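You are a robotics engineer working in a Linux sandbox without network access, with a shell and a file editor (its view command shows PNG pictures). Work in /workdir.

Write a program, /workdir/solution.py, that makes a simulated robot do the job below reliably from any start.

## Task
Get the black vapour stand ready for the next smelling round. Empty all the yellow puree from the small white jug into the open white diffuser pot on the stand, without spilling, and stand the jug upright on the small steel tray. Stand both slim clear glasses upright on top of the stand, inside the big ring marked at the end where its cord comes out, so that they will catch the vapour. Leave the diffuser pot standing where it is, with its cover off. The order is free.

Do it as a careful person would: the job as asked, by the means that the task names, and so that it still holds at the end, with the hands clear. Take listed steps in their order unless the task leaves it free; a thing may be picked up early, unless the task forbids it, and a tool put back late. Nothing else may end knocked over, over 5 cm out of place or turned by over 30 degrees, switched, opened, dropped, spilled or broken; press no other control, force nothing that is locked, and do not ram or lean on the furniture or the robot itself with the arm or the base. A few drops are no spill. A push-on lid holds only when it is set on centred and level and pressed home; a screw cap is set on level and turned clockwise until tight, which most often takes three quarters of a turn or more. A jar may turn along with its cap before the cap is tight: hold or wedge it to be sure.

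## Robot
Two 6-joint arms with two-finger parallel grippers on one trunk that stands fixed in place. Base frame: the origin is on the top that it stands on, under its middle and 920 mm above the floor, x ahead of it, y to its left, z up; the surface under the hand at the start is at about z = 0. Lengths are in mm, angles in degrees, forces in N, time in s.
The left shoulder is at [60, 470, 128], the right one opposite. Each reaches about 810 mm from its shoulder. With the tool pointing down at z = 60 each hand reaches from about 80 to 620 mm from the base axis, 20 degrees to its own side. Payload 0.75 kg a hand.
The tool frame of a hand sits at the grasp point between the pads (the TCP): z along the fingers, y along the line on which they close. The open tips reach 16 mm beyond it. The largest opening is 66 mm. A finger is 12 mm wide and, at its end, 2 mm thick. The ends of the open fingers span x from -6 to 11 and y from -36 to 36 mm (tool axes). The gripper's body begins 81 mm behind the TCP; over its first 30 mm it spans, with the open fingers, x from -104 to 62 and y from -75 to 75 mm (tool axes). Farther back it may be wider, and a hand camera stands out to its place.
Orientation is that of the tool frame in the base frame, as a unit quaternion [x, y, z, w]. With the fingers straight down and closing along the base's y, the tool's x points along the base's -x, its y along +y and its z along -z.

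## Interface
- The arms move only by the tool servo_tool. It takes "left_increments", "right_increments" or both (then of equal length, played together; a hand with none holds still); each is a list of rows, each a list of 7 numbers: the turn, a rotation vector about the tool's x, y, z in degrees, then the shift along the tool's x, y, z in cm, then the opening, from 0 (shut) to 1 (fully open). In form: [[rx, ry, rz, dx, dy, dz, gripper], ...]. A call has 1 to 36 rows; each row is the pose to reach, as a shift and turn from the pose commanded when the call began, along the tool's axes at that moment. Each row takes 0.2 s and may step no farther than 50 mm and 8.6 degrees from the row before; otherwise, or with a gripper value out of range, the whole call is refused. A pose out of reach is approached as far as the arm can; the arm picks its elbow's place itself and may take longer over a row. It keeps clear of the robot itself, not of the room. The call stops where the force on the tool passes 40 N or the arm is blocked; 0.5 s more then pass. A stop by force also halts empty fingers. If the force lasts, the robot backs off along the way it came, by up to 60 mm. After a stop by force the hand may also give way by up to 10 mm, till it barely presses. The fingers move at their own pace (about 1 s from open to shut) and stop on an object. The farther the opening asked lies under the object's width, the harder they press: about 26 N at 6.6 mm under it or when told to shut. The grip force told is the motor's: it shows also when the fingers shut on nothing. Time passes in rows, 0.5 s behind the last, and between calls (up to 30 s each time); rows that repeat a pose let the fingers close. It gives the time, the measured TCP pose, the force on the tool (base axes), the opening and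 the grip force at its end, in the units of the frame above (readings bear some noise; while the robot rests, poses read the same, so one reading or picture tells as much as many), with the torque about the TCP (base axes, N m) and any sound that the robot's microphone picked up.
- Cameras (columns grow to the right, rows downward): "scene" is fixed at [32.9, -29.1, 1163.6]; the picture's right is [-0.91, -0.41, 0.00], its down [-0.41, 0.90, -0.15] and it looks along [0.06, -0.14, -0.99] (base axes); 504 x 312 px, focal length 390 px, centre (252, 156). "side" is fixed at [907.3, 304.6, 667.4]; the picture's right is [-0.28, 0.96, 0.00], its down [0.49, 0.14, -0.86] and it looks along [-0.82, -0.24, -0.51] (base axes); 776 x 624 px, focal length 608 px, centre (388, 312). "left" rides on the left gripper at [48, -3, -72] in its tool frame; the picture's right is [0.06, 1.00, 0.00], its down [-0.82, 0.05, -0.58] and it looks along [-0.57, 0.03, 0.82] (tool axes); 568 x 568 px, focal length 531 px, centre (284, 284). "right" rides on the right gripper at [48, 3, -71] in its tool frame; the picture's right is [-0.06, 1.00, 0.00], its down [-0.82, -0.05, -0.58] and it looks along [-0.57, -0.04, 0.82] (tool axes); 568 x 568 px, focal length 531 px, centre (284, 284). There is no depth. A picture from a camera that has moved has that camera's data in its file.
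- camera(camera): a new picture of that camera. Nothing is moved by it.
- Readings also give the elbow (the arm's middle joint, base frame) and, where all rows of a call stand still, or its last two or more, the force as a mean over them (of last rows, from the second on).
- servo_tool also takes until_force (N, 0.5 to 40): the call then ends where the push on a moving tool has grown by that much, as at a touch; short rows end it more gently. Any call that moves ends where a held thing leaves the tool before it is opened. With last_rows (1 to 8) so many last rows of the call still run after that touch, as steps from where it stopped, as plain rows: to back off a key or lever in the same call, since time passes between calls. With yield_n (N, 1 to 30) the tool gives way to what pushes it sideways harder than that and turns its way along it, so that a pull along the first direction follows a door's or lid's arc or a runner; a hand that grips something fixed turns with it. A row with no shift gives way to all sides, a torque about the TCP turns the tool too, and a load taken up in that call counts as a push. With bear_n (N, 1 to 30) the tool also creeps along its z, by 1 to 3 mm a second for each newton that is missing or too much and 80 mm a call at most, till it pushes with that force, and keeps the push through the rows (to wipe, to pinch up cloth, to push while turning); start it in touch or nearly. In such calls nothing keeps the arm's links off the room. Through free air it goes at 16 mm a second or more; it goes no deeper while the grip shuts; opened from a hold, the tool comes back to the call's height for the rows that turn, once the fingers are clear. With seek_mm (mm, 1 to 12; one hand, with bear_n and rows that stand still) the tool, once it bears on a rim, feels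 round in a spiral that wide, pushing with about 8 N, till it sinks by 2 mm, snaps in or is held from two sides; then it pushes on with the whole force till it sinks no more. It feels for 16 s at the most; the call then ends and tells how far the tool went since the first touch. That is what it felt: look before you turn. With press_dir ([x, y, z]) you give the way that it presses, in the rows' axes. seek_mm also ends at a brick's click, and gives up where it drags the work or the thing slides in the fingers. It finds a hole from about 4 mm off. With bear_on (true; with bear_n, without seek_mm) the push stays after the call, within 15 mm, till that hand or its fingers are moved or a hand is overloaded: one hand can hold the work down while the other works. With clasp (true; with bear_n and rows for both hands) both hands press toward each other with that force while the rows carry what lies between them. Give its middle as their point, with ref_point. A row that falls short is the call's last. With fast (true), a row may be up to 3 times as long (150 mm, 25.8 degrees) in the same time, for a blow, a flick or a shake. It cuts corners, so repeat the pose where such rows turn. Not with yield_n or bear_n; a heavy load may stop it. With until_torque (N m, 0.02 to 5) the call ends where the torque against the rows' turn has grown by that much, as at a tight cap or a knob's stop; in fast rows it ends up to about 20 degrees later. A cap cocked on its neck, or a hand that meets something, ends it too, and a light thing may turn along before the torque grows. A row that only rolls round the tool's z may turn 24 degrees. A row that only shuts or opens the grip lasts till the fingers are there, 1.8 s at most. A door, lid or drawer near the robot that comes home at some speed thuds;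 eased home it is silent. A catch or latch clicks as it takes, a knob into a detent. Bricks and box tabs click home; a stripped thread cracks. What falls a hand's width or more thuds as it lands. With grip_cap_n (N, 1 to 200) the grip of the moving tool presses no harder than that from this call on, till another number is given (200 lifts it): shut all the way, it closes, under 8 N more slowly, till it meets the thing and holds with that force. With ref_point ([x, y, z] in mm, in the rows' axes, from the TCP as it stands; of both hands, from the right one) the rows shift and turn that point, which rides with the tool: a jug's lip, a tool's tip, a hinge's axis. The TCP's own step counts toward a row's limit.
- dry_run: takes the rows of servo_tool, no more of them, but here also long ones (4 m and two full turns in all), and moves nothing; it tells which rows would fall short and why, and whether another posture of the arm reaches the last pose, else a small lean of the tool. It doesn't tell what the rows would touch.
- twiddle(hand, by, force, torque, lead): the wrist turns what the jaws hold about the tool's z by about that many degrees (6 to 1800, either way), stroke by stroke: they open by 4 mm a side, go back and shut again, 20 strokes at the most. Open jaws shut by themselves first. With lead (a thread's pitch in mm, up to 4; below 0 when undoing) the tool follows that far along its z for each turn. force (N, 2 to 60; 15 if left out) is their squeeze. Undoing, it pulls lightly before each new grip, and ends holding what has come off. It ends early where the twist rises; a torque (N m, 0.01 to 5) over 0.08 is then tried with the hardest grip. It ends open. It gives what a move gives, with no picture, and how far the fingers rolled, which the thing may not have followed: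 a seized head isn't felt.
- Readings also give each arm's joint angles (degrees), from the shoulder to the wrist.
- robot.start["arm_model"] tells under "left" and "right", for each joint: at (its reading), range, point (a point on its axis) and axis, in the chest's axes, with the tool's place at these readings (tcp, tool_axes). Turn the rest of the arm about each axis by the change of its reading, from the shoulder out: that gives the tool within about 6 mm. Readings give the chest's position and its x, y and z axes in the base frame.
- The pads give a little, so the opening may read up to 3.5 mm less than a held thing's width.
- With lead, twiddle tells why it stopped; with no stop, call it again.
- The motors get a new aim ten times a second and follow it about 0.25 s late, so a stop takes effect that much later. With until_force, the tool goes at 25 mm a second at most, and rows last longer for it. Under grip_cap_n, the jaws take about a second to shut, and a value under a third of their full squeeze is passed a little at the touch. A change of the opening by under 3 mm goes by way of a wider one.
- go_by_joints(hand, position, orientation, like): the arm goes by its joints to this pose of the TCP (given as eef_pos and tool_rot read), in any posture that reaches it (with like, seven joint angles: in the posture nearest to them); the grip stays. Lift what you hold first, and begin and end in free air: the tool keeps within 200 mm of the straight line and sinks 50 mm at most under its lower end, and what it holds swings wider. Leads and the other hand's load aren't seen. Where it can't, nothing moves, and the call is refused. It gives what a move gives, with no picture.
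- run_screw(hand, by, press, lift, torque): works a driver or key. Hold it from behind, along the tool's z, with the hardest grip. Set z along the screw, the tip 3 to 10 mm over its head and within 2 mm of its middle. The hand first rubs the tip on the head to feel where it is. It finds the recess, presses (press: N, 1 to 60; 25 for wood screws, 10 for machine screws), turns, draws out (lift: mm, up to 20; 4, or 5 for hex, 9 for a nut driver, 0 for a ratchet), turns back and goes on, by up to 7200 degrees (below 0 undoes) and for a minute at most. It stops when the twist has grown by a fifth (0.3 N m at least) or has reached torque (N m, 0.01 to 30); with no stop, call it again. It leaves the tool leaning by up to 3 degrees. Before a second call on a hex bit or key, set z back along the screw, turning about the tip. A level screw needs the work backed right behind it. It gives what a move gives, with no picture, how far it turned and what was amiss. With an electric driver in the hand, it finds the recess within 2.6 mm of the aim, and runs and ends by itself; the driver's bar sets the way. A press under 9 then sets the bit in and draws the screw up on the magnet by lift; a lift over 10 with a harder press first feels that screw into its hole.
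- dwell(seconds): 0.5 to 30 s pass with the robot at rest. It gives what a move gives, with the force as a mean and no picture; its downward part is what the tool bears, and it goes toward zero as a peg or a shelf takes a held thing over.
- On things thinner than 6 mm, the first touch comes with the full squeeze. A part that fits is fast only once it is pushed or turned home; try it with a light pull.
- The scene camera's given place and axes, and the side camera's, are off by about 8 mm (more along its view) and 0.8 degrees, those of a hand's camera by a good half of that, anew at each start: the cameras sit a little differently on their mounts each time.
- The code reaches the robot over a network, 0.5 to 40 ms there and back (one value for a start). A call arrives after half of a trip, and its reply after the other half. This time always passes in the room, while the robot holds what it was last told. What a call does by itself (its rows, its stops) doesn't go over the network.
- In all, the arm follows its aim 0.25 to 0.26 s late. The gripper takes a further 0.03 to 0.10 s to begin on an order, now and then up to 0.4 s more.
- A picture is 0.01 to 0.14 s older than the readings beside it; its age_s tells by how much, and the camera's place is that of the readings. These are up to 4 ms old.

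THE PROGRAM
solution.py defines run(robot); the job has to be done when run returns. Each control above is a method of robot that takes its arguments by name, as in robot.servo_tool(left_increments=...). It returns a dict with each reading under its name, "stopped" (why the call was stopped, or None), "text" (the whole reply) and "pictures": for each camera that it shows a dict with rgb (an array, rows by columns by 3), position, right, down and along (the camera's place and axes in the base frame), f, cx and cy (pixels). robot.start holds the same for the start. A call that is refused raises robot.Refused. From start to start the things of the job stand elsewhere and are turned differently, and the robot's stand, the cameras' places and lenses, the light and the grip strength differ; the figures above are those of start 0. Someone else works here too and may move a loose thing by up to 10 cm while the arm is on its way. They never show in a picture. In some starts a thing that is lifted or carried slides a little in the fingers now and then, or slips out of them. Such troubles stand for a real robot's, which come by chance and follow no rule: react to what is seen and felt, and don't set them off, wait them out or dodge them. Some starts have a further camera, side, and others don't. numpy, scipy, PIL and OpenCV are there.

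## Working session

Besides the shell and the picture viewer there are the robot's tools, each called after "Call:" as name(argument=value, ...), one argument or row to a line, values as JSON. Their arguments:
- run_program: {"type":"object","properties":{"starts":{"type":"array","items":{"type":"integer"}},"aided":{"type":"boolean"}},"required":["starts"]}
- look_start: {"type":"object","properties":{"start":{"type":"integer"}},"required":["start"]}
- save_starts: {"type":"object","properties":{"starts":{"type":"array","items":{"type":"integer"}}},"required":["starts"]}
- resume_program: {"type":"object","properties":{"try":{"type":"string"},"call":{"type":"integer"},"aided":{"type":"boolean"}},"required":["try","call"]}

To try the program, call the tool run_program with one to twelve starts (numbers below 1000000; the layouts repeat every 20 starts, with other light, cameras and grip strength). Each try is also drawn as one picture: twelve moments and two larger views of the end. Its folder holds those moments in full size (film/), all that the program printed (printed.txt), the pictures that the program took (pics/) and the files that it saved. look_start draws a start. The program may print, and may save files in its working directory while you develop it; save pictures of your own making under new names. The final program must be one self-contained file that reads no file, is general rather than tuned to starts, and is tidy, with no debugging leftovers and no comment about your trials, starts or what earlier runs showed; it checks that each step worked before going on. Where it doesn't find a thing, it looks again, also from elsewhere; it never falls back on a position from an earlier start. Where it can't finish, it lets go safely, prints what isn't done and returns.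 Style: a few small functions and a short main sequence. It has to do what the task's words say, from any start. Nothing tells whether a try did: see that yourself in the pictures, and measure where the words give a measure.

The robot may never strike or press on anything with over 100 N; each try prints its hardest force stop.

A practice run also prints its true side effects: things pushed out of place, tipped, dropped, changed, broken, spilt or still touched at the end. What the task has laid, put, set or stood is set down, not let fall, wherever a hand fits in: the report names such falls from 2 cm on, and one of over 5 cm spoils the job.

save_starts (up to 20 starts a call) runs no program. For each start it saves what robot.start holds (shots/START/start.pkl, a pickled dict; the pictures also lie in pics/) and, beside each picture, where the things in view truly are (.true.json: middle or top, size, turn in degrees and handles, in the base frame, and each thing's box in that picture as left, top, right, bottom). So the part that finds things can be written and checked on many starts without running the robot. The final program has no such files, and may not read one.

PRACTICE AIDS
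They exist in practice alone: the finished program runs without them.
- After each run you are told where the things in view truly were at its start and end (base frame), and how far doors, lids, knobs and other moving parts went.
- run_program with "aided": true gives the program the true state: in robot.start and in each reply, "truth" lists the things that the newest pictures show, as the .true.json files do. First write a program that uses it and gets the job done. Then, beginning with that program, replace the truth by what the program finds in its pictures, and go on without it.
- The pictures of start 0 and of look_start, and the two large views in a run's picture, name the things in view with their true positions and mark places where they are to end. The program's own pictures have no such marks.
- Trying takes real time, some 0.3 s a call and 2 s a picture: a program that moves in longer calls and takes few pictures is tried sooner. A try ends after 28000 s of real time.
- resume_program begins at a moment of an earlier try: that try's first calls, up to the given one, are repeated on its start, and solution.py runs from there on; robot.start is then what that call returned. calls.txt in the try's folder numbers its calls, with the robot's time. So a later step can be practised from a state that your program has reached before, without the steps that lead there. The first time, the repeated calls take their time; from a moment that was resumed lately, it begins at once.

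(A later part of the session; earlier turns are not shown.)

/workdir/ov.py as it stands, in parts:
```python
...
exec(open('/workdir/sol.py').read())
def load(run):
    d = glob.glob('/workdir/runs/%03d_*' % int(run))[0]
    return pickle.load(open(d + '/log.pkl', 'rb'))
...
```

Call:
run_program(
  starts=[2,3,4,5],
  aided=true,
)

```text
start 2: the program ran to its end; ended at 308 s after 230 calls; force stops 0; side effects: none; picture: runs/009_start2/film.png
truly, at the start (base frame, mm): milk jug middle [49.0, -176.0, 50.0], turned -89.0 degrees; mist diffuser middle [305.0, 78.0, 114.0], turned 165.0 degrees; catch tray top [253.0, -124.0, 4.0], turned -170.0 degrees; aroma glass middle [73.0, 82.0, 49.0], turned 17.0 degrees; second vapour ring top [296.0, 123.0, 75.0], turned -90.0 degrees; aroma glass middle [8.0, 261.0, 49.0], turned -163.0 degrees; black photo camera middle [275.0, -468.0, 56.0], turned -165.0 degrees; diffuser cover middle [480.0, 430.0, 52.0], turned -90.0 degrees; black vapour stand middle [296.0, 230.0, 43.0], turned -90.0 degrees; water test tube middle [591.0, 459.0, 54.0], turned -92.0 degrees; water test tube middle [590.0, 432.0, 54.0], turned -92.0 degrees; pear juice test tube middle [592.0, 487.0, 54.0], turned -92.0 degrees; water test tube middle [606.0, -451.0, 54.0], turned -91.0 degrees; water test tube middle [607.0, -424.0, 54.0], turned -91.0 degrees; black vapour stand cord middle [456.0, -386.0, -48.0]; lime syrup test tube middle [614.0, 458.0, 54.0], turned -92.0 degrees
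truly, at the end (base frame, mm): milk jug middle [49.0, -176.0, 50.0], turned -89.0 degrees; mist diffuser middle [305.0, 78.0, 114.0], turned 165.0 degrees; catch tray top [253.0, -124.0, 4.0], turned -170.0 degrees; aroma glass middle [251.0, 148.0, 124.0], turned 44.0 degrees; second vapour ring top [296.0, 123.0, 75.0], turned -90.0 degrees; aroma glass middle [352.0, 139.0, 124.0], turned -160.0 degrees; black photo camera middle [275.0, -468.0, 56.0], turned -165.0 degrees; diffuser cover middle [480.0, 430.0, 52.0], turned -90.0 degrees; black vapour stand middle [296.0, 230.0, 43.0], turned -90.0 degrees; water test tube middle [606.0, -451.0, 54.0], turned -91.0 degrees; water test tube middle [607.0, -424.0, 54.0], turned -91.0 degrees; black vapour stand cord middle [456.0, -386.0, -48.0]; pear juice test tube middle [607.0, -396.0, 54.0], turned -91.0 degrees; black tasting cup middle [585.0, 606.0, 50.0], turned -90.0 degrees; lime syrup test tube middle [629.0, -452.0, 54.0], turned -91.0 degrees; lime syrup test tube middle [629.0, -424.0, 54.0], turned -91.0 degrees
truly, parts that move: second mist switch turns from 0 (shut) to 50 (open) degrees: -0 at the start, -0 to -0 on the way, -0 at the end; first mist switch turns from 0 (shut) to 50 (open) degrees: -0 at the start, -0 to -0 on the way, -0 at the end
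8 208.1] err [ 0.2 -0.8 -8.3] F [12.0, -13.5, 4.2] w 32.6
  288  342 #211     slide to [349.9 147.8 208.1] err [ 0.1 -0.1 -5.8] F [4.3, -4.4, -4.5] w 32.6
  288  343 #212     slide to [349.9 147.8 208.1] err [-0.6  0.4 -1.3] F [4.9, -6.3, -3.2] w 32.6
  288  343 #212     settle err [-0.5  0.6 -1.2  0.1  0.   0. ] bias [-1.2  1.3 20.4 -2.2 -1.9 -0.2]
  290  344 #213     slide to [349.9 147.8 190.1] err [-0.1  0.1  3.4] F [12.9, -13.9, 4.2] w 32.6
  291  345 #214     slide to [349.9 147.8 182.1] err [-0.2  0.6  6.6] F [9.8, -10.5, 4.6] w 32.6
  292  346 #215     slide to [349.9 147.8 178.1] err [-0.4  0.7  7.1] F [10.4, -10.3, 5.6] w 32.6
  292  347 #216     slide to [349.9 147.8 174.1] err [-0.2  0.7  8.8] F [7.9, -10.0, 3.6] w 32.6
  293  348 #217     slide to [349.9 147.8 170.1] err [-0.5  1.3  8.4] F [9.0, -9.4, 5.6] w 32.6
  294  349 #218     slide to [349.9 147.8 166.1] err [-0.5  1.2  9.8] F [7.8, -9.1, 4.0] w 32.6
  294  350 #219     slide to [349.9 147.8 162.1] err [-0.4  1.2 10.4] F [7.6, -7.8, 4.9] w 32.6
  295  351 #220     slide to [349.9 147.8 158.1] err [-0.5  1.6 11.1] F [6.7, -8.2, 4.0] w 32.6
  296  352 #221     slide to [349.9 147.8 154.1] err [-0.7  1.3 14.7] F [7.8, -10.1, 12.2] w 32.6
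  296  352 #221    > let_go left
  298  354 #222     jaws w 66.0 f 0.2
  301  356 #223     slide to [345.3 160.6 247.9] err [  0.9  -3.  -21.2] F [-0.1, -0.8, -8.6] w 66.0
  301  356 #224     slide to [345.3 160.6 247.9] err [  0.8  -2.7 -20.1] F [0.4, -1.2, -9.1] w 66.0
  302  357 #225     jaws w 66.0 f 0.2
  302  357 #225  > serve_glass  second glass
  302  357 #225   > find  second glass
  302  358 #225    > seek  second glass arr55042
  304  359 #226     travel left [ 43.2   5.9  65.7   0.  108.4 -31.8] at [336.7 207.3 297.4]
  304  360 #227        TRUTH aroma glass (352.0, 139.0, 124.0) -160.0 0
  304  360 #227     search [left@37] glass arr5380 -> [[0.62 (352.7 139.7 75.0 y0 t0.0)] [0.29 (350.3 148.0 75.0 y0 t0.0)] [0.22 (346.5 170.4 75.0 y0 t0.0)]]
  305  361 #228  travel right [  0. -19.  91.   0. 109.   0.] at [ 302.4 -469.7  320.3]
  308  363 #230  travel left [  0. -19.  91.   0. 109.   0.] at [307.  468.9 318.8]
  308  363 #230  END robot=(0.0 0.0 0.0 y0 t0.0) pot=(305.6 76.4 75.0 y0 t0.0) stand=(294.1 228.1 0.0 y-89 t0.0) tray=(262.0 -119.8 0.0 y100 t0.0) jug=(54.2 -165.7 0.0 y91 t0.0) first glass=(249.9 147.3 75.0 y0 t0.0) second glass=(352.7 139.7 75.0 y0 t0.0)
.
.
.
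.
.
.
.
.
.
.
.
.
.
.
.
.
.
.
.
.
.
.
.
.
.
.
.
.
.
.
.
.
.
.
.
.
.
.
.
.

start 3: the program ran to its end; ended at 392 s after 275 calls; force stops 1, the hardest at 43 N; side effects: none; picture: runs/009_start3/film.png
truly, at the start (base frame, mm): milk jug middle [-5.0, -188.0, 50.0], turned -160.0 degrees; mist diffuser middle [249.0, 18.0, 114.0], turned 26.0 degrees; catch tray top [254.0, -196.0, 4.0], turned 68.0 degrees; aroma glass middle [94.0, 73.0, 49.0], turned 34.0 degrees; second vapour ring top [296.0, 73.0, 75.0], turned -90.0 degrees; aroma glass middle [75.0, 257.0, 49.0], turned 137.0 degrees; black photo camera middle [275.0, -518.0, 56.0], turned -165.0 degrees; diffuser cover middle [480.0, 380.0, 52.0], turned -90.0 degrees; first mist switch middle [187.0, 280.0, 30.0], turned to -0.0 degrees (shut 0.0, open 50.0); pencil middle [280.0, 675.0, 4.0], turned -2.0 degrees; pear juice test tube middle [592.0, 437.0, 54.0], turned -92.0 degrees; water test tube middle [591.0, 409.0, 54.0], turned -92.0 degrees; water test tube middle [590.0, 382.0, 54.0], turned -92.0 degrees; black vapour stand cord middle [456.0, -436.0, -48.0]; black vapour stand middle [296.0, 180.0, 43.0], turned -90.0 degrees; water test tube middle [607.0, -474.0, 54.0], turned -91.0 degrees
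truly, at the end (base frame, mm): milk jug middle [231.0, -209.0, 54.0], turned 166.0 degrees; mist diffuser middle [249.0, 18.0, 114.0], turned 26.0 degrees; catch tray top [254.0, -196.0, 4.0], turned 68.0 degrees; aroma glass middle [346.0, 82.0, 124.0], turned 44.0 degrees; second vapour ring top [296.0, 73.0, 75.0], turned -90.0 degrees; aroma glass middle [267.0, 112.0, 124.0], turned 128.0 degrees; black photo camera middle [275.0, -518.0, 56.0], turned -165.0 degrees; diffuser cover middle [480.0, 380.0, 52.0], turned -90.0 degrees; first mist switch middle [187.0, 280.0, 30.0], turned to -0.0 degrees (shut 0.0, open 50.0); pencil middle [280.0, 675.0, 4.0], turned -2.0 degrees; pear juice test tube middle [592.0, 437.0, 54.0], turned -92.0 degrees; water test tube middle [591.0, 409.0, 54.0], turned -92.0 degrees; water test tube middle [590.0, 382.0, 54.0], turned -92.0 degrees; black vapour stand middle [296.0, 180.0, 43.0], turned -90.0 degrees; black tasting cup middle [585.0, 556.0, 50.0], turned -90.0 degrees; black vapour stand cord middle [456.0, -436.0, -48.0]
truly, parts that move: first mist switch turns from 0 (shut) to 50 (open) degrees: -0 at the start, -0 to -0 on the way, -0 at the end; second mist switch turns from 0 (shut) to 50 (open) degrees: -0 at the start, -0 to -0 on the way, -0 at the end
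90.7 187.2] err [-0.   0.2 -4.6] F [12.1, -16.2, 4.2] w 34.9
  370  466 #255     slide to [352.1  90.7 187.2] err [-0.4  0.6 -2.3] F [-0.7, 0.4, -7.6] w 34.9
  371  467 #256     slide to [352.1  90.7 187.2] err [-0.2  0.3 -0.1] F [-0.7, 0.6, -7.8] w 34.9
  371  467 #256     settle err [-0.4  0.1 -0.1  0.2 -0.   0.1] bias [-0.2  0.8 24.  -2.1 -1.6 -0.2]
  373  468 #257     slide to [352.1  90.7 169.2] err [-0.1 -0.1  4.2] F [11.6, -15.8, 3.8] w 34.9
  374  469 #258     slide to [352.1  90.7 161.2] err [-0.5  0.5  2.1] F [11.5, -16.1, 3.3] w 34.9
  375  470 #259     slide to [352.1  90.7 157.2] err [-0.4  0.4  4.1] F [10.4, -15.5, 3.4] w 34.9
  376  471 #260     slide to [352.1  90.7 153.2] err [-0.4 -0.   5.5] F [10.4, -12.9, 2.5] w 34.9
  376  472 #261     slide to [352.1  90.7 149.2] err [-0.5  0.4  6. ] F [8.3, -11.4, 2.2] w 34.9
  377  473 #262     slide to [352.1  90.7 145.2] err [-0.6  0.6  5.7] F [9.8, -13.7, 3.4] w 34.9
  378  474 #263     slide to [352.1  90.7 141.2] err [-1.2  1.1  5.4] F [8.1, -12.0, 1.9] w 34.9
  379  475 #264     slide to [352.1  90.7 137.2] err [-0.7  0.2  8.7] F [9.3, -13.9, 6.2] w 34.6
  380  476 #265     slide to [352.1  90.7 133.2] err [-0.9  0.  12.7] F [9.1, -13.2, 8.2] w 34.6
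  380  476 #265    > let_go left
  383  478 #266     jaws w 65.6 f 0.1
  384  480 #267     slide to [349.4  93.6 225.9] err [ 0.2  0.2 -7.1] F [-10.4, 14.6, -7.1] w 65.6
  385  481 #268     slide to [349.4  93.6 225.9] err [ 0.1  0.  -6.6] F [-10.6, 14.9, -8.4] w 65.6
  386  482 #269     jaws w 65.6 f 0.0
  386  482 #269  > serve_glass  second glass
  386  482 #269   > find  second glass
  386  482 #269    > seek  second glass arr54296
  388  483 #270     travel left [ 51.5  15.3  52.5   0.  112.2  -8.5] at [321.2 139.4 296.6]
  388  484 #271        TRUTH aroma glass (346.0, 82.0, 124.0) 44.0 0
  388  484 #271     search [left@47] glass arr5197 -> [[0.57 (349.7 94.9 75.0 y0 t0.0)] [0.20 (345.3 102.4 75.0 y0 t0.0)] [0.19 (354.6 86.4 75.0 y0 t0.0)]]
  389  485 #272  travel right [  0. -19.  91.   0. 109.   0.] at [ 301.9 -469.9  320.5]
  392  488 #275  travel left [  0. -19.  91.   0. 109.   0.] at [306.4 468.3 318.9]
  392  488 #275  END robot=(0.0 0.0 0.0 y0 t0.0) pot=(255.9 29.0 75.0 y0 t0.0) stand=(299.7 191.2 0.0 y-89 t0.0) tray=(264.9 -185.6 0.0 y68 t0.0) jug=(261.9 -202.6 4.0 y-14 t0.0) first glass=(269.3 124.5 75.0 y0 t0.0) second glass=(349.7 94.9 75.0 y0 t0.0)
.
.
.
.
.
.
.
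.
.
.
.
.
.
.
.
.
.
.
.
.
.
.
.
.
.
.
.
.
.
.
.
.
.
.
.
.
.
.
.
.

start 4: the program ran to its end; ended at 325 s after 240 calls; force stops 0; side effects: none; picture: runs/009_start4/film.png
truly, at the start (base frame, mm): milk jug middle [56.0, -119.0, 50.0], turned 161.0 degrees; mist diffuser middle [356.0, 13.0, 114.0], turned -64.0 degrees; catch tray top [256.0, -149.0, 4.0], turned 68.0 degrees; aroma glass middle [88.0, 17.0, 49.0], turned 2.0 degrees; second vapour ring top [296.0, 73.0, 75.0], turned -90.0 degrees; aroma glass middle [89.0, 96.0, 49.0], turned -54.0 degrees; black photo camera middle [275.0, -518.0, 56.0], turned -165.0 degrees; diffuser cover middle [480.0, 380.0, 52.0], turned -90.0 degrees; pencil middle [280.0, 675.0, 4.0], turned -2.0 degrees; pear juice test tube middle [592.0, 437.0, 54.0], turned -92.0 degrees; water test tube middle [591.0, 409.0, 54.0], turned -92.0 degrees; water test tube middle [590.0, 382.0, 54.0], turned -92.0 degrees; black vapour stand cord middle [456.0, -436.0, -48.0]; black vapour stand middle [296.0, 180.0, 43.0], turned -90.0 degrees; water test tube middle [607.0, -474.0, 54.0], turned -91.0 degrees; black tasting cup middle [585.0, 556.0, 50.0], turned -90.0 degrees
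truly, at the end (base frame, mm): milk jug middle [56.0, -119.0, 50.0], turned 161.0 degrees; mist diffuser middle [356.0, 13.0, 114.0], turned -64.0 degrees; catch tray top [256.0, -149.0, 4.0], turned 68.0 degrees; aroma glass middle [253.0, 47.0, 124.0], turned 13.0 degrees; second vapour ring top [296.0, 73.0, 75.0], turned -90.0 degrees; aroma glass middle [326.0, 117.0, 124.0], turned -44.0 degrees; black photo camera middle [275.0, -518.0, 56.0], turned -165.0 degrees; diffuser cover middle [480.0, 380.0, 52.0], turned -90.0 degrees; pencil middle [280.0, 675.0, 4.0], turned -2.0 degrees; pear juice test tube middle [592.0, 437.0, 54.0], turned -92.0 degrees; water test tube middle [591.0, 409.0, 54.0], turned -92.0 degrees; black vapour stand middle [296.0, 180.0, 43.0], turned -90.0 degrees; black vapour stand cord middle [456.0, -436.0, -48.0]; water test tube middle [590.0, 382.0, 54.0], turned -92.0 degrees; water test tube middle [607.0, -474.0, 54.0], turned -91.0 degrees; water test tube middle [606.0, -501.0, 54.0], turned -91.0 degrees
truly, parts that move: second mist switch turns from 0 (shut) to 50 (open) degrees: -0 at the start, -0 to -0 on the way, -0 at the end; first mist switch turns from 0 (shut) to 50 (open) degrees: -0 at the start, -0 to -0 on the way, -0 at the end
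7] w 35.0
  303  362 #219   > put left arr558 arr558
  307  366 #222    travel left [ 53.3  19.8  61.3  -0.   98.9 -17.2] at [329.2 106.1 230.3]
  307  367 #223       TRUTH aroma glass (325.0, 112.0, 210.0) -44.0 1
  307  367 #223    feel score 0.54 grip [ 1.1  1.5 73.1] thing (328.8 104.9 157.2 y-70 t1.7)
  307  367 #223    > set_down left (330.3 108.7 75.0 y-70 t0.0)
  308  369 #224     slide to [332.1 108.2 190.1] err [-1.  -0.6 -1.2] F [1.5, -2.9, 6.3] w 35.0
  308  369 #224     settle err [ 0.3  1.2 -1.2 -0.1 -0.4 -0.3] bias [0. 0. 0. 0. 0. 0.]
  310  371 #225     slide to [332.1 108.2 172.1] err [-0.7 -0.3 -1.8] F [0.7, -2.3, 5.3] w 35.0
  311  372 #226     slide to [332.1 108.2 164.1] err [-0.5 -0.3 -1.6] F [1.8, -2.1, 6.0] w 35.0
  312  372 #227     slide to [332.1 108.2 160.1] err [-0.3 -0.5 -2.1] F [1.6, -1.7, 5.5] w 35.0
  312  374 #228     slide to [332.1 108.2 156.1] err [-0.7 -0.1 -1.7] F [1.4, -2.1, 4.9] w 35.0
  313  374 #229     slide to [332.1 108.2 152.1] err [-0.2 -0.8 -2.2] F [0.9, -1.0, 4.3] w 35.0
  314  375 #230     slide to [332.1 108.2 148.1] err [-0.7 -0.1 -2.4] F [2.4, -3.6, 6.5] w 35.0
  314  376 #231     slide to [332.1 108.2 144.1] err [-0.5 -0.6  1.4] F [5.6, -7.2, 16.3] w 35.0
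  314  376 #231    > let_go left
  316  378 #232     jaws w 65.8 f 0.0
  318  379 #233     slide to [334.2 103.8 221.5] err [ 0.   1.1 -6.8] F [-11.5, 14.6, -8.4] w 65.8
  319  380 #234     slide to [334.2 103.8 221.5] err [ 0.2  0.9 -6.7] F [-11.4, 14.1, -8.0] w 65.8
  320  381 #235     jaws w 65.8 f 0.2
  320  381 #235  > serve_glass  second glass
  320  381 #235   > find  second glass
  320  381 #235    > seek  second glass arr54316
  321  383 #236     travel left [ 49.8  10.3  59.8   0.  109.9 -25.2] at [317.8 162.2 298.7]
  321  383 #237        TRUTH aroma glass (326.0, 117.0, 124.0) -44.0 0
  321  384 #237     search [left@38] glass arr4993 -> [[0.32 (328.4 113.8 75.0 y0 t0.0)] [0.17 (346.9 136.7 75.0 y0 t0.0)] [0.10 (350.8 131.2 75.0 y0 t0.0)]]
  322  385 #238  travel right [  0. -19.  91.   0. 109.   0.] at [ 302.1 -470.2  320.5]
  325  387 #240  travel left [  0. -19.  91.   0. 109.   0.] at [304.9 468.3 319.9]
  325  387 #240  END robot=(0.0 0.0 0.0 y0 t0.0) pot=(357.9 10.4 75.0 y0 t0.0) stand=(298.8 177.7 0.0 y-90 t0.0) tray=(257.3 -153.6 0.0 y65 t0.0) jug=(66.1 -121.8 0.0 y-23 t0.0) first glass=(255.3 44.7 75.0 y0 t0.0) second glass=(328.4 113.8 75.0 y0 t0.0)
.
.
.
.
.
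.
.
.
.
.
.
.
.
.
.
.
.
.
.
.
.
.
.
.
.
.
.
.
.
.
.
.
.
.
.
.
.
.
.
.

start 5: the program ran to its end; ended at 284 s after 201 calls; force stops 0; side effects: none; picture: runs/009_start5/film.png
truly, at the start (base frame, mm): milk jug middle [95.0, -235.0, 50.0], turned 134.0 degrees; mist diffuser middle [302.0, 153.0, 114.0], turned 146.0 degrees; catch tray top [261.0, -219.0, 4.0], turned 177.0 degrees; aroma glass middle [103.0, 28.0, 49.0], turned -72.0 degrees; second vapour ring top [296.0, 73.0, 75.0], turned -90.0 degrees; aroma glass middle [31.0, 112.0, 49.0], turned 115.0 degrees; black photo camera middle [275.0, -518.0, 56.0], turned -165.0 degrees; diffuser cover middle [480.0, 380.0, 52.0], turned -90.0 degrees; pencil middle [280.0, 675.0, 4.0], turned -2.0 degrees; pear juice test tube middle [592.0, 437.0, 54.0], turned -92.0 degrees; water test tube middle [591.0, 409.0, 54.0], turned -92.0 degrees; black vapour stand middle [296.0, 180.0, 43.0], turned -90.0 degrees; water test tube middle [590.0, 382.0, 54.0], turned -92.0 degrees; black vapour stand cord middle [456.0, -436.0, -48.0]; water test tube middle [607.0, -474.0, 54.0], turned -91.0 degrees; grinder catch tray middle [261.0, -219.0, 7.0], turned 177.0 degrees
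truly, at the end (base frame, mm): milk jug middle [95.0, -235.0, 50.0], turned 134.0 degrees; mist diffuser middle [302.0, 153.0, 114.0], turned 146.0 degrees; catch tray top [261.0, -219.0, 4.0], turned 177.0 degrees; aroma glass middle [313.0, 45.0, 124.0], turned -61.0 degrees; second vapour ring top [296.0, 73.0, 75.0], turned -90.0 degrees; aroma glass middle [246.0, 65.0, 124.0], turned 125.0 degrees; black photo camera middle [275.0, -518.0, 56.0], turned -165.0 degrees; diffuser cover middle [480.0, 380.0, 52.0], turned -90.0 degrees; pencil middle [280.0, 675.0, 4.0], turned -2.0 degrees; pear juice test tube middle [592.0, 437.0, 54.0], turned -92.0 degrees; water test tube middle [591.0, 409.0, 54.0], turned -92.0 degrees; water test tube middle [590.0, 382.0, 54.0], turned -92.0 degrees; black tasting cup middle [585.0, 556.0, 50.0], turned -90.0 degrees; black vapour stand cord middle [456.0, -436.0, -48.0]; black vapour stand middle [296.0, 180.0, 43.0], turned -90.0 degrees; water test tube middle [607.0, -474.0, 54.0], turned -91.0 degrees
truly, parts that move: second mist switch turns from 0 (shut) to 50 (open) degrees: -0 at the start, -0 to -0 on the way, -0 at the end
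   feel score 0.35 grip [ 4.3  0.5 73.7] thing (301.4 39.4 160.3 y-10 t3.7)
  262  316 #181    > set_down left (308.2 42.1 75.0 y-10 t0.0)
  264  319 #182     slide to [312.4  41.9 190.7] err [  1.8  -0.  -23.1] F [13.0, -21.5, 4.3] w 35.3
  265  320 #183     slide to [312.4  41.9 190.7] err [  0.5  -1.3 -12.9] F [11.6, -21.4, 4.1] w 35.3
  266  321 #184     slide to [312.4  41.9 190.7] err [-0.4 -0.5 -3.2] F [11.2, -20.3, 4.5] w 35.3
  267  322 #185     slide to [312.4  41.9 190.7] err [-0.5 -0.5 -3. ] F [2.8, -3.5, -4.9] w 35.3
  267  322 #186     slide to [312.4  41.9 190.7] err [-0.7  0.   2. ] F [-2.9, 5.8, -8.4] w 35.3
  268  323 #187     slide to [312.4  41.9 190.7] err [-0.6  0.1  2.3] F [0.1, -1.3, -3.5] w 35.3
  268  323 #187     settle err [-0.5  0.   2.3 -0.1  0.2  0. ] bias [-0.6  1.7 22.4 -2.2 -1.4 -0.3]
  270  325 #188     slide to [312.4  41.9 172.7] err [-0.4 -0.2  0.4] F [5.3, -9.7, -1.0] w 35.3
  271  326 #189     slide to [312.4  41.9 164.7] err [-0.6  0.1  2.7] F [9.9, -17.8, 4.7] w 35.3
  271  326 #189    > let_go left
  272  328 #190     jaws w 65.9 f 0.1
  274  329 #191     slide to [307.2  41.2 247.4] err [ 0.6  0.6 -7.4] F [-9.8, 21.8, -11.4] w 65.9
  275  330 #192     slide to [307.2  41.2 247.4] err [ 0.5 -0.  -7.4] F [-10.3, 21.3, -12.0] w 65.9
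  276  331 #193     jaws w 65.9 f 0.1
  276  331 #193  > serve_glass  second glass
  276  331 #193   > find  second glass
  276  332 #193    > seek  second glass arr54027
  278  333 #194     travel left [ 77.   18.6  53.2 -15.1 104.3  72.7] at [211.9  38.  275.8]
  278  334 #195        TRUTH aroma glass (313.0, 45.0, 124.0) -61.0 0
  278  334 #195     search [left@32] glass arr3439 -> [[0.27 (312.8 42.9 75.0 y0 t0.0)] [0.21 (505.1 11.8 0.0 y0 t0.0)] [0.13 (388.2 7.0 75.0 y0 t0.0)]]
  280  336 #197     travel left [65.3  0.1 78.5 -5.2 87.3 19.9] at [245.6 106.6 280.7]
  280  337 #198     search [left@33] glass arr317 2 -> [[0.41 (313.7 42.9 75.0 y0 t0.0)] [0.11 (306.8 48.5 75.0 y0 t0.0)]]
  281  338 #199  travel right [  0. -19.  91.   0. 109.   0.] at [ 301.4 -470.3  320.7]
  284  340 #201  travel left [  0. -19.  91.   0. 109.   0.] at [306.4 469.3 319.1]
  284  340 #201  END robot=(0.0 0.0 0.0 y0 t0.0) pot=(303.3 150.1 75.0 y0 t0.0) stand=(297.3 177.3 0.0 y-90 t0.0) tray=(269.0 -229.6 0.0 y1 t0.0) jug=(126.1 -253.4 0.0 y-48 t0.0) first glass=(247.1 63.5 75.0 y0 t0.0) second glass=(313.7 42.9 75.0 y0 t0.0)
.
.
.
.
.
.
.
.
.
.
.
.
.
.
.
.
.
.
.
.
.
.
.
.
.
.
.
.
.
.
.
.
.
.
.
.
.
.
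.
.
```

```bash
cd /workdir && sed -i "s/print('.\\\\n' \* 40)/print('=' * 2600)/" dbg.py && grep -c "2600" dbg.py; cat > lg.sh <<'EOF'
#!/bin/bash
# lg.sh RUN START [from-pattern] [to-pattern]
f=/workdir/runs/$(printf %03d $1)_start$2/printed.txt
awk -v a="${3:-.}" -v b="${4:-NEVERMATCH}" '$0~a{p=1} p&&$0~b{exit} p' $f | grep -v -E "slide|settle|travel|> seek|^\.$|====" | sed -E 's/ +/ /g' | cut -c1-${W:-170}
EOF
chmod +x lg.sh; for s in 2 4 5; do echo "== $s"; ./lg.sh 9 $s "calibrate" "serve_glass" | head -42; done
```

```text
1
== 2
 35 73 #26 calibrate pot=(305.6 76.4 75.0 y0 t0.0) stand=(294.1 228.1 0.0 y-89 t0.0) left=[-0.7 0.3 -0.5 1.4 0.7 -0.7 -0.8 2.7 -2.1 -0.3 -0.5 0.8] scene=[ 0. 0. 0. 0. 0. 
 35 77 #26 > find tray
 35 86 #26 search [scene@1 side@2] tray arr5307 8 -> [[0.53 (255.4 -126.0 0.0 y10 t0.0)] [0.32 (260.8 -154.5 0.0 y11 t0.0)] [0.31 (231.9 -132.3 0.0 y103 t0.0)]]
 58 101 #31 search [right@7] tray arr395 -> [[0.50 (262.0 -119.8 0.0 y100 t0.0)] [0.46 (234.8 -125.3 0.0 y101 t0.0)] [0.29 (296.5 -113.6 0.0 y100 t0.0)]]
 58 101 #31 > find jug
 58 111 #31 search [scene@1 side@2] jug arr11944 8 -> [[0.58 (52.2 -161.5 0.0 y92 t0.0)] [0.27 (83.4 -212.1 0.0 y-28 t0.0)] [0.24 (28.2 -215.3 0.0 y-86 t0.0)]]
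 67 118 #33 search [right@8] jug arr826 -> [[0.34 (45.8 -157.2 0.0 y94 t0.0)] [0.32 (105.5 -139.9 0.0 y48 t0.0)] [0.27 (77.5 -209.6 0.0 y-30 t0.0)]]
 70 122 #36 search [right@9] jug arr81 2 -> [[0.46 (41.9 -158.7 0.0 y94 t0.0)] [0.26 (32.8 -145.7 0.0 y102 t0.0)]]
 70 122 #36 > find first glass
 70 123 #36 search [scene@1 side@2] glass arr46607 8 -> [[0.28 (73.4 77.7 0.0 y0 t0.0)] [0.19 (264.5 -5.0 0.0 y0 t0.0)] [0.19 (6.7 256.2 0.0 y0 t0.0)]]
 74 129 #39 search [right@10] glass arr3892 -> [[0.59 (67.2 78.6 0.0 y0 t0.0)] [0.19 (66.2 68.1 0.0 y0 t0.0)] [0.09 (164.8 25.0 0.0 y0 t0.0)]]
 74 129 #39 > find second glass
 74 134 #39 search [scene@1 side@2] glass arr46178 8 -> [[0.19 (264.5 -5.0 0.0 y0 t0.0)] [0.19 (6.7 256.2 0.0 y0 t0.0)] [0.17 (300.6 -4.3 0.0 y0 t0.0)]]
 78 138 #41 search [right@11] glass arr1352 -> [[0.14 (262.6 -81.1 4.0 y0 t0.0)] [0.11 (324.2 15.9 75.0 y0 t0.0)] [0.08 (324.0 -4.8 0.0 y0 t0.0)]]
 86 145 #47 search [left@12] glass arr3235 -> [[0.54 (5.0 258.2 0.0 y0 t0.0)] [0.07 (139.5 163.6 0.0 y0 t0.0)] [0.06 (136.9 299.3 0.0 y0 t0.0)]]
 86 145 #47 > serve_jug 
 86 145 #47 > find jug
 95 153 #54 search [right@13] jug arr896 -> [[0.42 (45.7 -157.3 0.0 y94 t0.0)] [0.31 (105.1 -139.4 0.0 y48 t0.0)] [0.27 (77.9 -209.1 0.0 y-30 t0.0)]]
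 95 153 #54 is_full True
 95 153 #54 > take_jug 
 95 154 #54 > grasp right jug (45.7 -157.3 0.0 y94 t0.0) (-71.0 -0.7 67.7 y-90 t120.0) [ 48.1 3.1 111.4 40.1 111.1 -137.5]
 105 162 #61 jaws w 33.1 f 0.1
 107 163 #62 > sight right jug (45.7 -157.3 0.0 y94 t0.0) (-71.0 -0.7 67.7 y-90 t120.0)
 107 165 #63 refine [right@14] handle (45.7 -157.3 0.0 y94 t0.0) 12 -> [0.50 (30.9 -159.6 0.0 y94 t0.0)]
 107 165 #63 ! sight the jug is no longer where it was
 107 165 #63 ! grasp the jug is no longer where it was
 107 165 #63 ! take_jug the jug is no longer where it was
 107 165 #63 ! serve_jug the jug is no longer where it was
empty the jug and stand it on the tray: the jug is no longer where it was
 107 165 #63 > let_go right
 108 166 #64 jaws w 33.1 f 0.0
 113 169 #67 jaws w 65.5 f 0.0
 113 169 #67 > serve_jug 
 113 169 #67 > find jug
 116 173 #70 search [right@15] jug arr853 -> [[0.44 (54.5 -167.2 0.0 y91 t0.0)] [0.31 (77.2 -222.4 0.0 y-95 t0.0)] [0.31 (41.3 -226.8 0.0 y-71 t0.0)]]
 116 173 #70 is_full True
 116 173 #70 > take_jug 
 116 173 #70 > grasp right jug (54.5 -167.2 0.0 y91 t0.0) (-71.0 -0.7 67.7 y-90 t120.0) [ 44.5 0.5 114.6 39.9 110.6 -137.9]
 121 177 #73 jaws w 33.0 f 0.1
 122 178 #74 > sight right jug (54.5 -167.2 0.0 y91 t0.0) (-71.0 -0.7 67.7 y-90 t120.0)
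 122 179 #75 refine [right@16] handle (54.5 -167.2 0.0 y91 t0.0) 12 -> [0.43 (33.9 -155.8 0.0 y91 t0.0)]
 122 179 #75 ! sight the jug is no longer where it was
== 4
 32 73 #23 calibrate pot=(357.9 10.4 75.0 y0 t0.0) stand=(298.8 177.7 0.0 y-90 t0.0) left=[ 1.4 0.9 -0.9 -2.8 -0.4 -1.4 1. 5.4 -5.7 -0.2 0.1 -0.2] scene=[ 0. 0. 0. 0. 0. 
 32 76 #23 > find tray
 32 83 #23 search [scene@1 side@2] tray arr5248 8 -> [[0.50 (258.5 -155.2 0.0 y67 t0.0)] [0.28 (248.1 -179.2 0.0 y70 t0.0)] [0.26 (278.9 -161.2 0.0 y62 t0.0)]]
 57 102 #30 search [right@7] tray arr394 -> [[0.53 (257.3 -153.6 0.0 y65 t0.0)] [0.34 (248.3 -179.2 0.0 y156 t0.0)] [0.26 (274.6 -122.7 0.0 y156 t0.0)]]
 57 102 #30 > find jug
 57 109 #30 search [scene@1 side@2] jug arr11752 8 -> [[0.57 (73.4 -125.5 0.0 y-20 t0.0)] [0.26 (124.1 -99.0 0.0 y0 t0.0)] [0.25 (134.2 -147.5 0.0 y3 t0.0)]]
 65 116 #32 search [right@8] jug arr747 -> [[0.69 (73.3 -129.0 0.0 y-22 t0.0)] [0.34 (35.7 -88.9 0.0 y-96 t0.0)] [0.25 (209.0 -141.9 4.0 y-52 t0.0)]]
 65 116 #32 > find first glass
 65 118 #32 search [scene@1 side@2] glass arr45777 8 -> [[0.24 (91.3 94.8 0.0 y0 t0.0)] [0.24 (88.9 16.0 0.0 y0 t0.0)] [0.14 (89.0 73.9 0.0 y0 t0.0)]]
 71 124 #35 search [right@9] glass arr3412 -> [[0.32 (91.9 20.7 0.0 y0 t0.0)] [0.31 (95.3 96.3 0.0 y0 t0.0)] [0.16 (83.5 67.5 0.0 y0 t0.0)]]
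 74 127 #38 search [right@10] glass arr317 2 -> [[0.45 (85.4 13.5 0.0 y0 t0.0)] [0.27 (78.0 16.9 0.0 y0 t0.0)]]
 74 127 #38 > find second glass
 74 133 #38 search [scene@1 side@2] glass arr45407 8 -> [[0.24 (91.3 94.8 0.0 y0 t0.0)] [0.16 (293.9 -55.7 0.0 y0 t0.0)] [0.15 (345.2 -56.3 0.0 y0 t0.0)]]
 84 141 #45 search [left@11] glass arr2005 -> [[0.62 (91.4 94.1 0.0 y0 t0.0)] [0.25 (83.3 96.8 0.0 y0 t0.0)] [0.13 (194.6 98.7 75.0 y0 t0.0)]]
 84 141 #45 > serve_jug 
 84 141 #45 > find jug
 92 149 #52 search [right@12] jug arr840 -> [[0.69 (74.1 -129.1 0.0 y-21 t0.0)] [0.30 (33.8 -85.7 0.0 y164 t0.0)] [0.26 (211.4 -145.7 4.0 y-51 t0.0)]]
 92 149 #52 is_full True
 92 149 #52 > take_jug 
 92 150 #52 > grasp right jug (74.1 -129.1 0.0 y-21 t0.0) (-71.0 -0.7 67.7 y-90 t120.0) [135. -25.5 140.1 -68.7 58.2 101.9]
 100 155 #56 jaws w 32.8 f 0.1
 102 157 #58 > sight right jug (74.1 -129.1 0.0 y-21 t0.0) (-71.0 -0.7 67.7 y-90 t120.0)
 102 158 #59 refine [right@13] handle (74.1 -129.1 0.0 y-21 t0.0) 12 -> [0.35 (69.4 -120.7 0.0 y-21 t0.0)]
 105 160 #62 > sight right jug (74.1 -129.1 0.0 y-21 t0.0) (-71.0 -0.7 67.7 y-90 t120.0)
 105 161 #63 refine [right@14] handle (74.1 -129.1 0.0 y-21 t0.0) 12 -> [0.32 (79.6 -115.2 0.0 y-21 t0.0)]
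 105 161 #63 ! sight the jug is no longer where it was
 105 161 #63 ! grasp the jug is no longer where it was
 105 161 #63 ! take_jug the jug is no longer where it was
 105 161 #63 ! serve_jug the jug is no longer where it was
empty the jug and stand it on the tray: the jug is no longer where it was
 105 161 #63 > let_go right
 106 162 #64 jaws w 32.8 f 0.0
 111 165 #67 jaws w 66.0 f 0.0
 111 165 #67 > serve_jug 
 111 165 #67 > find jug
 114 170 #70 search [right@15] jug arr874 -> [[0.60 (67.2 -121.5 0.0 y-23 t0.0)] [0.35 (99.3 -170.8 0.0 y-28 t0.0)] [0.34 (8.3 -124.4 0.0 y154 t0.0)]]
 114 170 #70 is_full True
 114 170 #70 > take_jug 
 114 171 #70 > grasp right jug (67.2 -121.5 0.0 y-23 t0.0) (-71.0 -0.7 67.7 y-90 t120.0) [135.1 -21.5 137. -68.7 59.7 103.8]
 120 175 #73 jaws w 32.9 f 0.1
 121 176 #74 > sight right jug (67.2 -121.5 0.0 y-23 t0.0) (-71.0 -0.7 67.7 y-90 t120.0)
 121 177 #75 refine [right@16] handle (67.2 -121.5 0.0 y-23 t0.0) 12 -> [0.24 (68.9 -110.4 0.0 y-23 t0.0)]
== 5
 34 72 #25 calibrate pot=(303.3 150.1 75.0 y0 t0.0) stand=(297.3 177.3 0.0 y-90 t0.0) left=[-1.1 0.1 -0.1 2.7 0.4 -2.1 1.6 0.7 12. -0.1 -0.3 -0.5] scene=[ 0. 0. 0. 0. 0. 
 34 77 #25 > find tray
 34 85 #25 search [scene@1 side@2] tray arr5200 8 -> [[0.53 (260.3 -219.7 0.0 y177 t0.0)] [0.32 (285.7 -218.6 0.0 y89 t0.0)] [0.30 (235.2 -218.3 0.0 y176 t0.0)]]
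 56 100 #30 search [right@7] tray arr399 -> [[0.53 (269.0 -229.6 0.0 y1 t0.0)] [0.33 (271.3 -202.5 0.0 y-1 t0.0)] [0.29 (243.3 -229.6 0.0 y2 t0.0)]]
 56 100 #30 > find jug
 56 110 #30 search [scene@1 side@2] jug arr11692 8 -> [[0.53 (111.7 -250.2 0.0 y-47 t0.0)] [0.29 (165.3 -282.0 0.0 y-5 t0.0)] [0.26 (126.1 -251.1 0.0 y-35 t0.0)]]
 65 117 #32 search [right@8] jug arr839 -> [[0.64 (124.4 -255.2 0.0 y-45 t0.0)] [0.32 (183.8 -252.2 0.0 y-26 t0.0)] [0.30 (175.6 -298.5 0.0 y-15 t0.0)]]
 65 117 #32 > find first glass
 65 119 #32 search [scene@1 side@2] glass arr45544 8 -> [[0.45 (32.7 108.4 0.0 y0 t0.0)] [0.40 (104.1 25.7 0.0 y0 t0.0)] [0.13 (408.1 548.3 0.0 y0 t0.0)]]
 74 128 #38 search [left@9] glass arr2519 -> [[0.40 (30.0 108.3 0.0 y0 t0.0)] [0.08 (151.9 103.2 0.0 y0 t0.0)] [0.07 (149.8 87.8 0.0 y0 t0.0)]]
 74 128 #38 > find second glass
 74 133 #38 search [scene@1 side@2] glass arr45116 8 -> [[0.40 (104.1 25.7 0.0 y0 t0.0)] [0.13 (408.1 548.3 0.0 y0 t0.0)] [0.11 (397.8 613.6 0.0 y0 t0.0)]]
 79 137 #40 search [left@10] glass arr1630 -> [[0.39 (105.5 22.8 0.0 y0 t0.0)] [0.10 (168.1 -1.6 0.0 y0 t0.0)] [0.08 (162.9 53.3 0.0 y0 t0.0)]]
 79 137 #40 > serve_jug 
 79 137 #40 > find jug
 86 144 #46 search [right@11] jug arr838 -> [[0.67 (124.2 -255.1 0.0 y-45 t0.0)] [0.34 (182.7 -253.3 0.0 y-27 t0.0)] [0.33 (181.7 -281.2 0.0 y2 t0.0)]]
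 86 144 #46 is_full True
 86 144 #46 > take_jug 
 86 146 #46 > grasp right jug (124.2 -255.1 0.0 y-45 t0.0) (-71.0 -0.7 67.7 y-90 t120.0) [149.6 -28.9 142.5 -57. 89.9 117.3]
 93 150 #50 jaws w 33.0 f 0.1
 95 152 #51 > sight right jug (124.2 -255.1 0.0 y-45 t0.0) (-71.0 -0.7 67.7 y-90 t120.0)
 95 153 #52 refine [right@12] handle (124.2 -255.1 0.0 y-45 t0.0) 12 -> [0.05 (123.2 -242.2 0.0 y-45 t0.0)]
 95 153 #52 ! sight the jug is no longer where it was
 95 153 #52 ! grasp the jug is no longer where it was
 95 153 #52 ! take_jug the jug is no longer where it was
 95 153 #52 ! serve_jug the jug is no longer where it was
empty the jug and stand it on the tray: the jug is no longer where it was
 95 153 #52 > let_go right
 96 153 #53 jaws w 33.0 f 0.0
 101 157 #56 jaws w 66.0 f 0.1
 101 157 #56 > serve_jug 
 101 157 #56 > find jug
 105 163 #60 search [right@13] jug arr640 -> [[0.64 (125.7 -253.2 0.0 y-48 t0.0)] [0.33 (114.6 -194.8 0.0 y72 t0.0)] [0.32 (136.2 -312.3 0.0 y-52 t0.0)]]
 105 163 #60 is_full True
 105 163 #60 > take_jug 
 105 164 #60 > grasp right jug (125.7 -253.2 0.0 y-48 t0.0) (-71.0 -0.7 67.7 y-90 t120.0) [146.6 -26.2 140.6 -56.9 89.6 118.2]
 112 168 #63 jaws w 33.1 f 0.2
 113 170 #64 > sight right jug (125.7 -253.2 0.0 y-48 t0.0) (-71.0 -0.7 67.7 y-90 t120.0)
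 113 171 #65 refine [right@14] handle (125.7 -253.2 0.0 y-48 t0.0) 12 -> [0.09 (126.6 -241.2 0.0 y-48 t0.0)]
 113 171 #65 ! sight the jug is no longer where it was
 113 171 #65 ! grasp the jug is no longer where it was
 113 171 #65 ! take_jug the jug is no longer where it was
```

```bash
cd /workdir && W=330 ./lg.sh 9 3 "calibrate" "> find tray" | head -1;  ./lg.sh 9 3 "serve_jug" "serve_glass" | head -90; grep -B6 -A3 STOPPED runs/009_start3/printed.txt | cut -c1-220
```

```text
 90 144 #58 calibrate pot=(255.9 29.0 75.0 y0 t0.0) stand=(299.7 191.2 0.0 y-89 t0.0) left=[-1.3 -0.3 0.4 -0.7 1.3 -1.5 1.7 -1.6 -0.5 0.5 -0. -0.7] right=[ 0.3 1.4 -2. 2.2 -2.6 -2.5 0.4 4. 4.5 -0.2 -0.1 -0.1] scene=[ 0. 0. 0. 0. 0. 0. -2.6 -1.2 10.4 -0.1 -0. -0.5] side=[ 0. 0. 0. 0. 0. 0. 8.5 -0.9 1.7 -0.3 -0.7 -0.7]
 137 197 #70 > serve_jug 
 137 197 #70 > find jug
 145 204 #77 search [right@16] jug arr882 -> [[0.55 (17.6 -172.4 0.0 y22 t0.0)] [0.32 (73.6 -192.6 0.0 y9 t0.0)] [0.30 (51.0 -123.3 0.0 y28 t0.0)]]
 145 204 #77 is_full True
 145 204 #77 > take_jug 
 145 205 #77 > turn_jug 
 145 208 #77 > grasp right jug (17.6 -172.4 0.0 y22 t0.0) (-55.0 0.0 88.0 y180 t180.0) [108.6 -12.3 108.8 -0. 83.5 87. ]
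 152 212 #79 jaws w 33.0 f 0.0
 153 213 #80 > sight right jug (17.6 -172.4 0.0 y22 t0.0) (-55.0 0.0 88.0 y180 t180.0)
 153 214 #81 refine [right@17] jug (17.6 -172.4 0.0 y22 t0.0) 12 -> [0.62 (16.9 -172.4 0.0 y22 t0.0)]
 154 215 #82 > sight right jug (17.6 -172.4 0.0 y22 t0.0) (-55.0 0.0 88.0 y180 t180.0)
 154 216 #83 refine [right@18] jug (17.6 -172.4 0.0 y22 t0.0) 12 -> [0.66 (17.6 -171.9 0.0 y22 t0.0)]
 158 219 #85 jaws w 12.2 f 33.6
 166 227 #86 > let_go right
 167 228 #87 jaws w 33.4 f 0.0
 172 232 #90 jaws w 65.9 f 0.2
 172 232 #90 > find jug
 173 233 #92 TRUTH milk jug (-4.0, -185.0, 50.0) 170.0 0
 173 234 #92 search [right@19] jug arr820 -> [[0.50 (20.9 -177.6 0.0 y-9 t0.0)] [0.33 (-36.2 -195.0 0.0 y165 t0.0)] [0.31 (61.4 -222.3 0.0 y-18 t0.0)]]
 173 235 #92 > grasp right jug (20.9 -177.6 0.0 y-9 t0.0) (-71.0 -0.7 67.7 y-90 t120.0) [156.7 -34. 145.6 -65.3 67.6 102.8]
 179 240 #95 jaws w 32.8 f 0.1
 181 241 #96 > sight right jug (20.9 -177.6 0.0 y-9 t0.0) (-71.0 -0.7 67.7 y-90 t120.0)
 181 242 #97 refine [right@20] handle (20.9 -177.6 0.0 y-9 t0.0) 12 -> [0.60 (16.5 -188.1 0.0 y-9 t0.0)]
 181 242 #97 ! sight the jug is no longer where it was
 181 242 #97 ! grasp the jug is no longer where it was
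 181 242 #97 ! take_jug the jug is no longer where it was
 181 242 #97 ! serve_jug the jug is no longer where it was
empty the jug and stand it on the tray: the jug is no longer where it was
 181 242 #97 > let_go right
 182 243 #98 jaws w 32.8 f 0.0
 184 244 #99 TEXT right hand out of reach, approached as far as the arm can: row 7 (row 7: joint 1 at its end (1 is at the shoulder); short by 8.0 mm and 0.0 degrees)
 187 246 #101 jaws w 66.2 f 0.1
 187 246 #101 > serve_jug 
 187 246 #101 > find jug
 190 250 #105 search [right@21] jug arr846 -> [[0.47 (20.6 -177.7 0.0 y-10 t0.0)] [0.33 (69.6 -215.5 0.0 y-7 t0.0)] [0.33 (-36.6 -195.0 0.0 y166 t0.0)]]
 190 250 #105 is_full True
 190 250 #105 > take_jug 
 190 252 #105 > grasp right jug (20.6 -177.7 0.0 y-10 t0.0) (-71.0 -0.7 67.7 y-90 t120.0) [156.7 -33.5 145.3 -65.2 67.9 103.2]
 197 257 #108 jaws w 32.9 f 0.1
 199 259 #110 > sight right jug (20.6 -177.7 0.0 y-10 t0.0) (-71.0 -0.7 67.7 y-90 t120.0)
 199 259 #111 refine [right@22] handle (20.6 -177.7 0.0 y-10 t0.0) 12 -> [0.54 (16.9 -183.4 0.0 y-10 t0.0)]
 201 261 #113 > sight right jug (20.6 -177.7 0.0 y-10 t0.0) (-71.0 -0.7 67.7 y-90 t120.0)
 201 262 #114 refine [right@23] handle (20.6 -177.7 0.0 y-10 t0.0) 12 -> [0.51 (17.0 -186.0 0.0 y-10 t0.0)]
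 207 267 #119 jaws w 13.1 f 32.9
 207 267 #119 > lift right
 211 272 #122 TRUTH milk jug (-5.0, -175.0, 193.0) 165.0 10
 211 273 #122 feel score 0.38 grip [-72.6 -4.9 75.3] thing (18.5 -169.7 141.8 y-9 t3.0)
 211 273 #122 > pour right
 211 273 #122 > glance pot
 211 273 #123 TRUTH milk jug (-5.0, -175.0, 194.0) 165.0 10
 211 275 #124 search [scene@25 side@26] pot arr2121 -> [[0.70 (255.6 28.7 75.0 y0 t0.0)] [0.28 (269.9 38.6 75.0 y0 t0.0)] [0.27 (270.6 30.0 75.0 y0 t0.0)]]
 219 284 #131 TRUTH milk jug (157.0, -5.0, 216.0) -178.0 9
 219 284 #131 feel score 0.38 grip [-73.6 -3.5 72.4] thing (180.0 11.4 161.0 y10 t5.8)
 242 317 #141 > glance tray
 242 318 #142 TRUTH milk jug (162.0, 1.0, 215.0) -178.0 5
 242 321 #143 search [scene@28 side@29] tray arr665 -> [[0.42 (263.4 -184.9 0.0 y69 t0.0)] [0.27 (273.7 -157.4 0.0 y70 t0.0)] [0.18 (238.8 -178.9 0.0 y69 t0.0)]]
 242 321 #143 > put right arr36
 248 327 #147 TRUTH milk jug (232.0, -199.0, 205.0) 172.0 6
 248 328 #147 feel score 0.31 grip [-74.1 -8.9 68.8] thing (257.1 -179.2 152.3 y0 t7.9)
 248 328 #147 > set_down right (264.9 -185.6 4.0 y0 t0.0)
 258 341 #158 > let_go right
 260 342 #159 jaws w 32.8 f 0.0
 265 346 #162 jaws w 66.0 f 0.1
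 265 346 #162 > serve_jug 
 265 346 #162 > find jug
 268 350 #165 TRUTH milk jug (230.0, -210.0, 54.0) 167.0 0
 268 351 #165 search [right@31] jug arr875 -> [[0.35 (202.2 -215.7 4.0 y164 t0.0)] [0.32 (260.8 -201.3 4.0 y-12 t0.0)] [0.32 (272.0 -144.1 4.0 y45 t0.0)]]
 270 354 #167 search [right@32] jug arr81 2 -> [[0.31 (199.7 -188.4 4.0 y137 t0.0)] [0.25 (201.2 -217.3 4.0 y164 t0.0)]]
 271 356 #169 search [right@33] jug arr360 -> [[0.21 (253.1 -259.7 0.0 y-64 t0.0)] [0.20 (278.5 -257.5 4.0 y-42 t0.0)] [0.19 (294.7 -273.7 0.0 y-106 t0.0)]]
 273 359 #171 search [right@34] jug arr279 -> [[0.34 (313.0 -155.6 4.0 y15 t0.0)] [0.27 (317.1 -182.2 4.0 y47 t0.0)] [0.24 (322.4 -99.3 0.0 y-45 t0.0)]]
 274 361 #173 search [right@35] jug arr81 2 -> [[0.40 (281.3 -147.9 4.0 y35 t0.0)] [0.34 (312.7 -155.9 4.0 y15 t0.0)]]
 274 361 #173 is_full False
 274 361 #173 > take_jug 
 274 362 #173 > grasp right jug (281.3 -147.9 4.0 y35 t0.0) (-71.0 -0.7 67.7 y-90 t120.0) [ 15.2 -3.2 119.1 54.7 92.5 -122. ]
 280 366 #176 jaws w 32.8 f 0.0
 284 370 #180 STOPPED time: 283.8
left_eef_pos: [308.5, 461.9, 321.3]
left_tool_rot: [-0.001, 1.0, -0.006, -0.002]
left_wrist_force: [-0.2, -0.1, -0.5]
left_wrist_torque: [0.02, 0.0, 0.03]
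left_grip_width: 65.9
left_grasp_force: 0.1
left_joint angles: [1.4, -18.2, 0.0, 90.8, 0.7, 107.6, 1.6]
left_elbow: [23.8, 468.5, 433.7]
right_eef_pos: [245.4, -253.5, 120.1]
right_tool_rot: [0.759, -0.4, -0.467, -0.214]
right_wrist_force: [-0.7, 1.0, -1.8]
right_wrist_torque: [-0.05, -0.21, -0.21]
right_grip_width: 32.8
right_grasp_force: 0.1
  274  362 #173    > grasp right jug (281.3 -147.9 4.0 y35 t0.0) (-71.0 -0.7 67.7 y-90 t120.0) [  15.2   -3.2  119.1   54.7   92.5 -122. ]
  278  365 #175     travel right [  15.2   -3.2  119.1   54.7   92.5 -122. ] at [ 265.5 -245.7  191.8]
  280  366 #176     jaws w 32.8 f 0.0
  281  367 #177     slide to [ 263.2 -245.9  111.7] err [1.5 1.4 7. ] F [0.9, 0.0, 19.4] w 32.6
  282  368 #178     slide to [ 263.2 -245.9  111.7] err [1.1 1.7 6.7] F [7.1, -4.3, 26.0] w 32.8
  283  369 #179     slide to [ 263.2 -245.9  111.7] err [1.2 1.9 6.8] F [5.1, -6.5, 34.9] w 32.9
  284  370 #180     STOPPED time: 283.8
left_eef_pos: [308.5, 461.9, 321.3]
left_tool_rot: [-0.001, 1.0, -0.006, -0.002]
left_wrist_force: [-0.2, -0.1, -0.5]
```

```bash
cd /workdir && sed -i "s|def load(run):|def load(run):\n    if '_' in str(run): return pickle.load(open(glob.glob('/workdir/runs/%03d_start%s' % (int(run.split('_')[0]), run.split('_')[1]))[0] + '/log.pkl', 'rb'))|" ov.py && OMP_NUM_THREADS=1 python3 ov.py 9_3 31 32 35 22 23 24
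```

```text
(no output)
```

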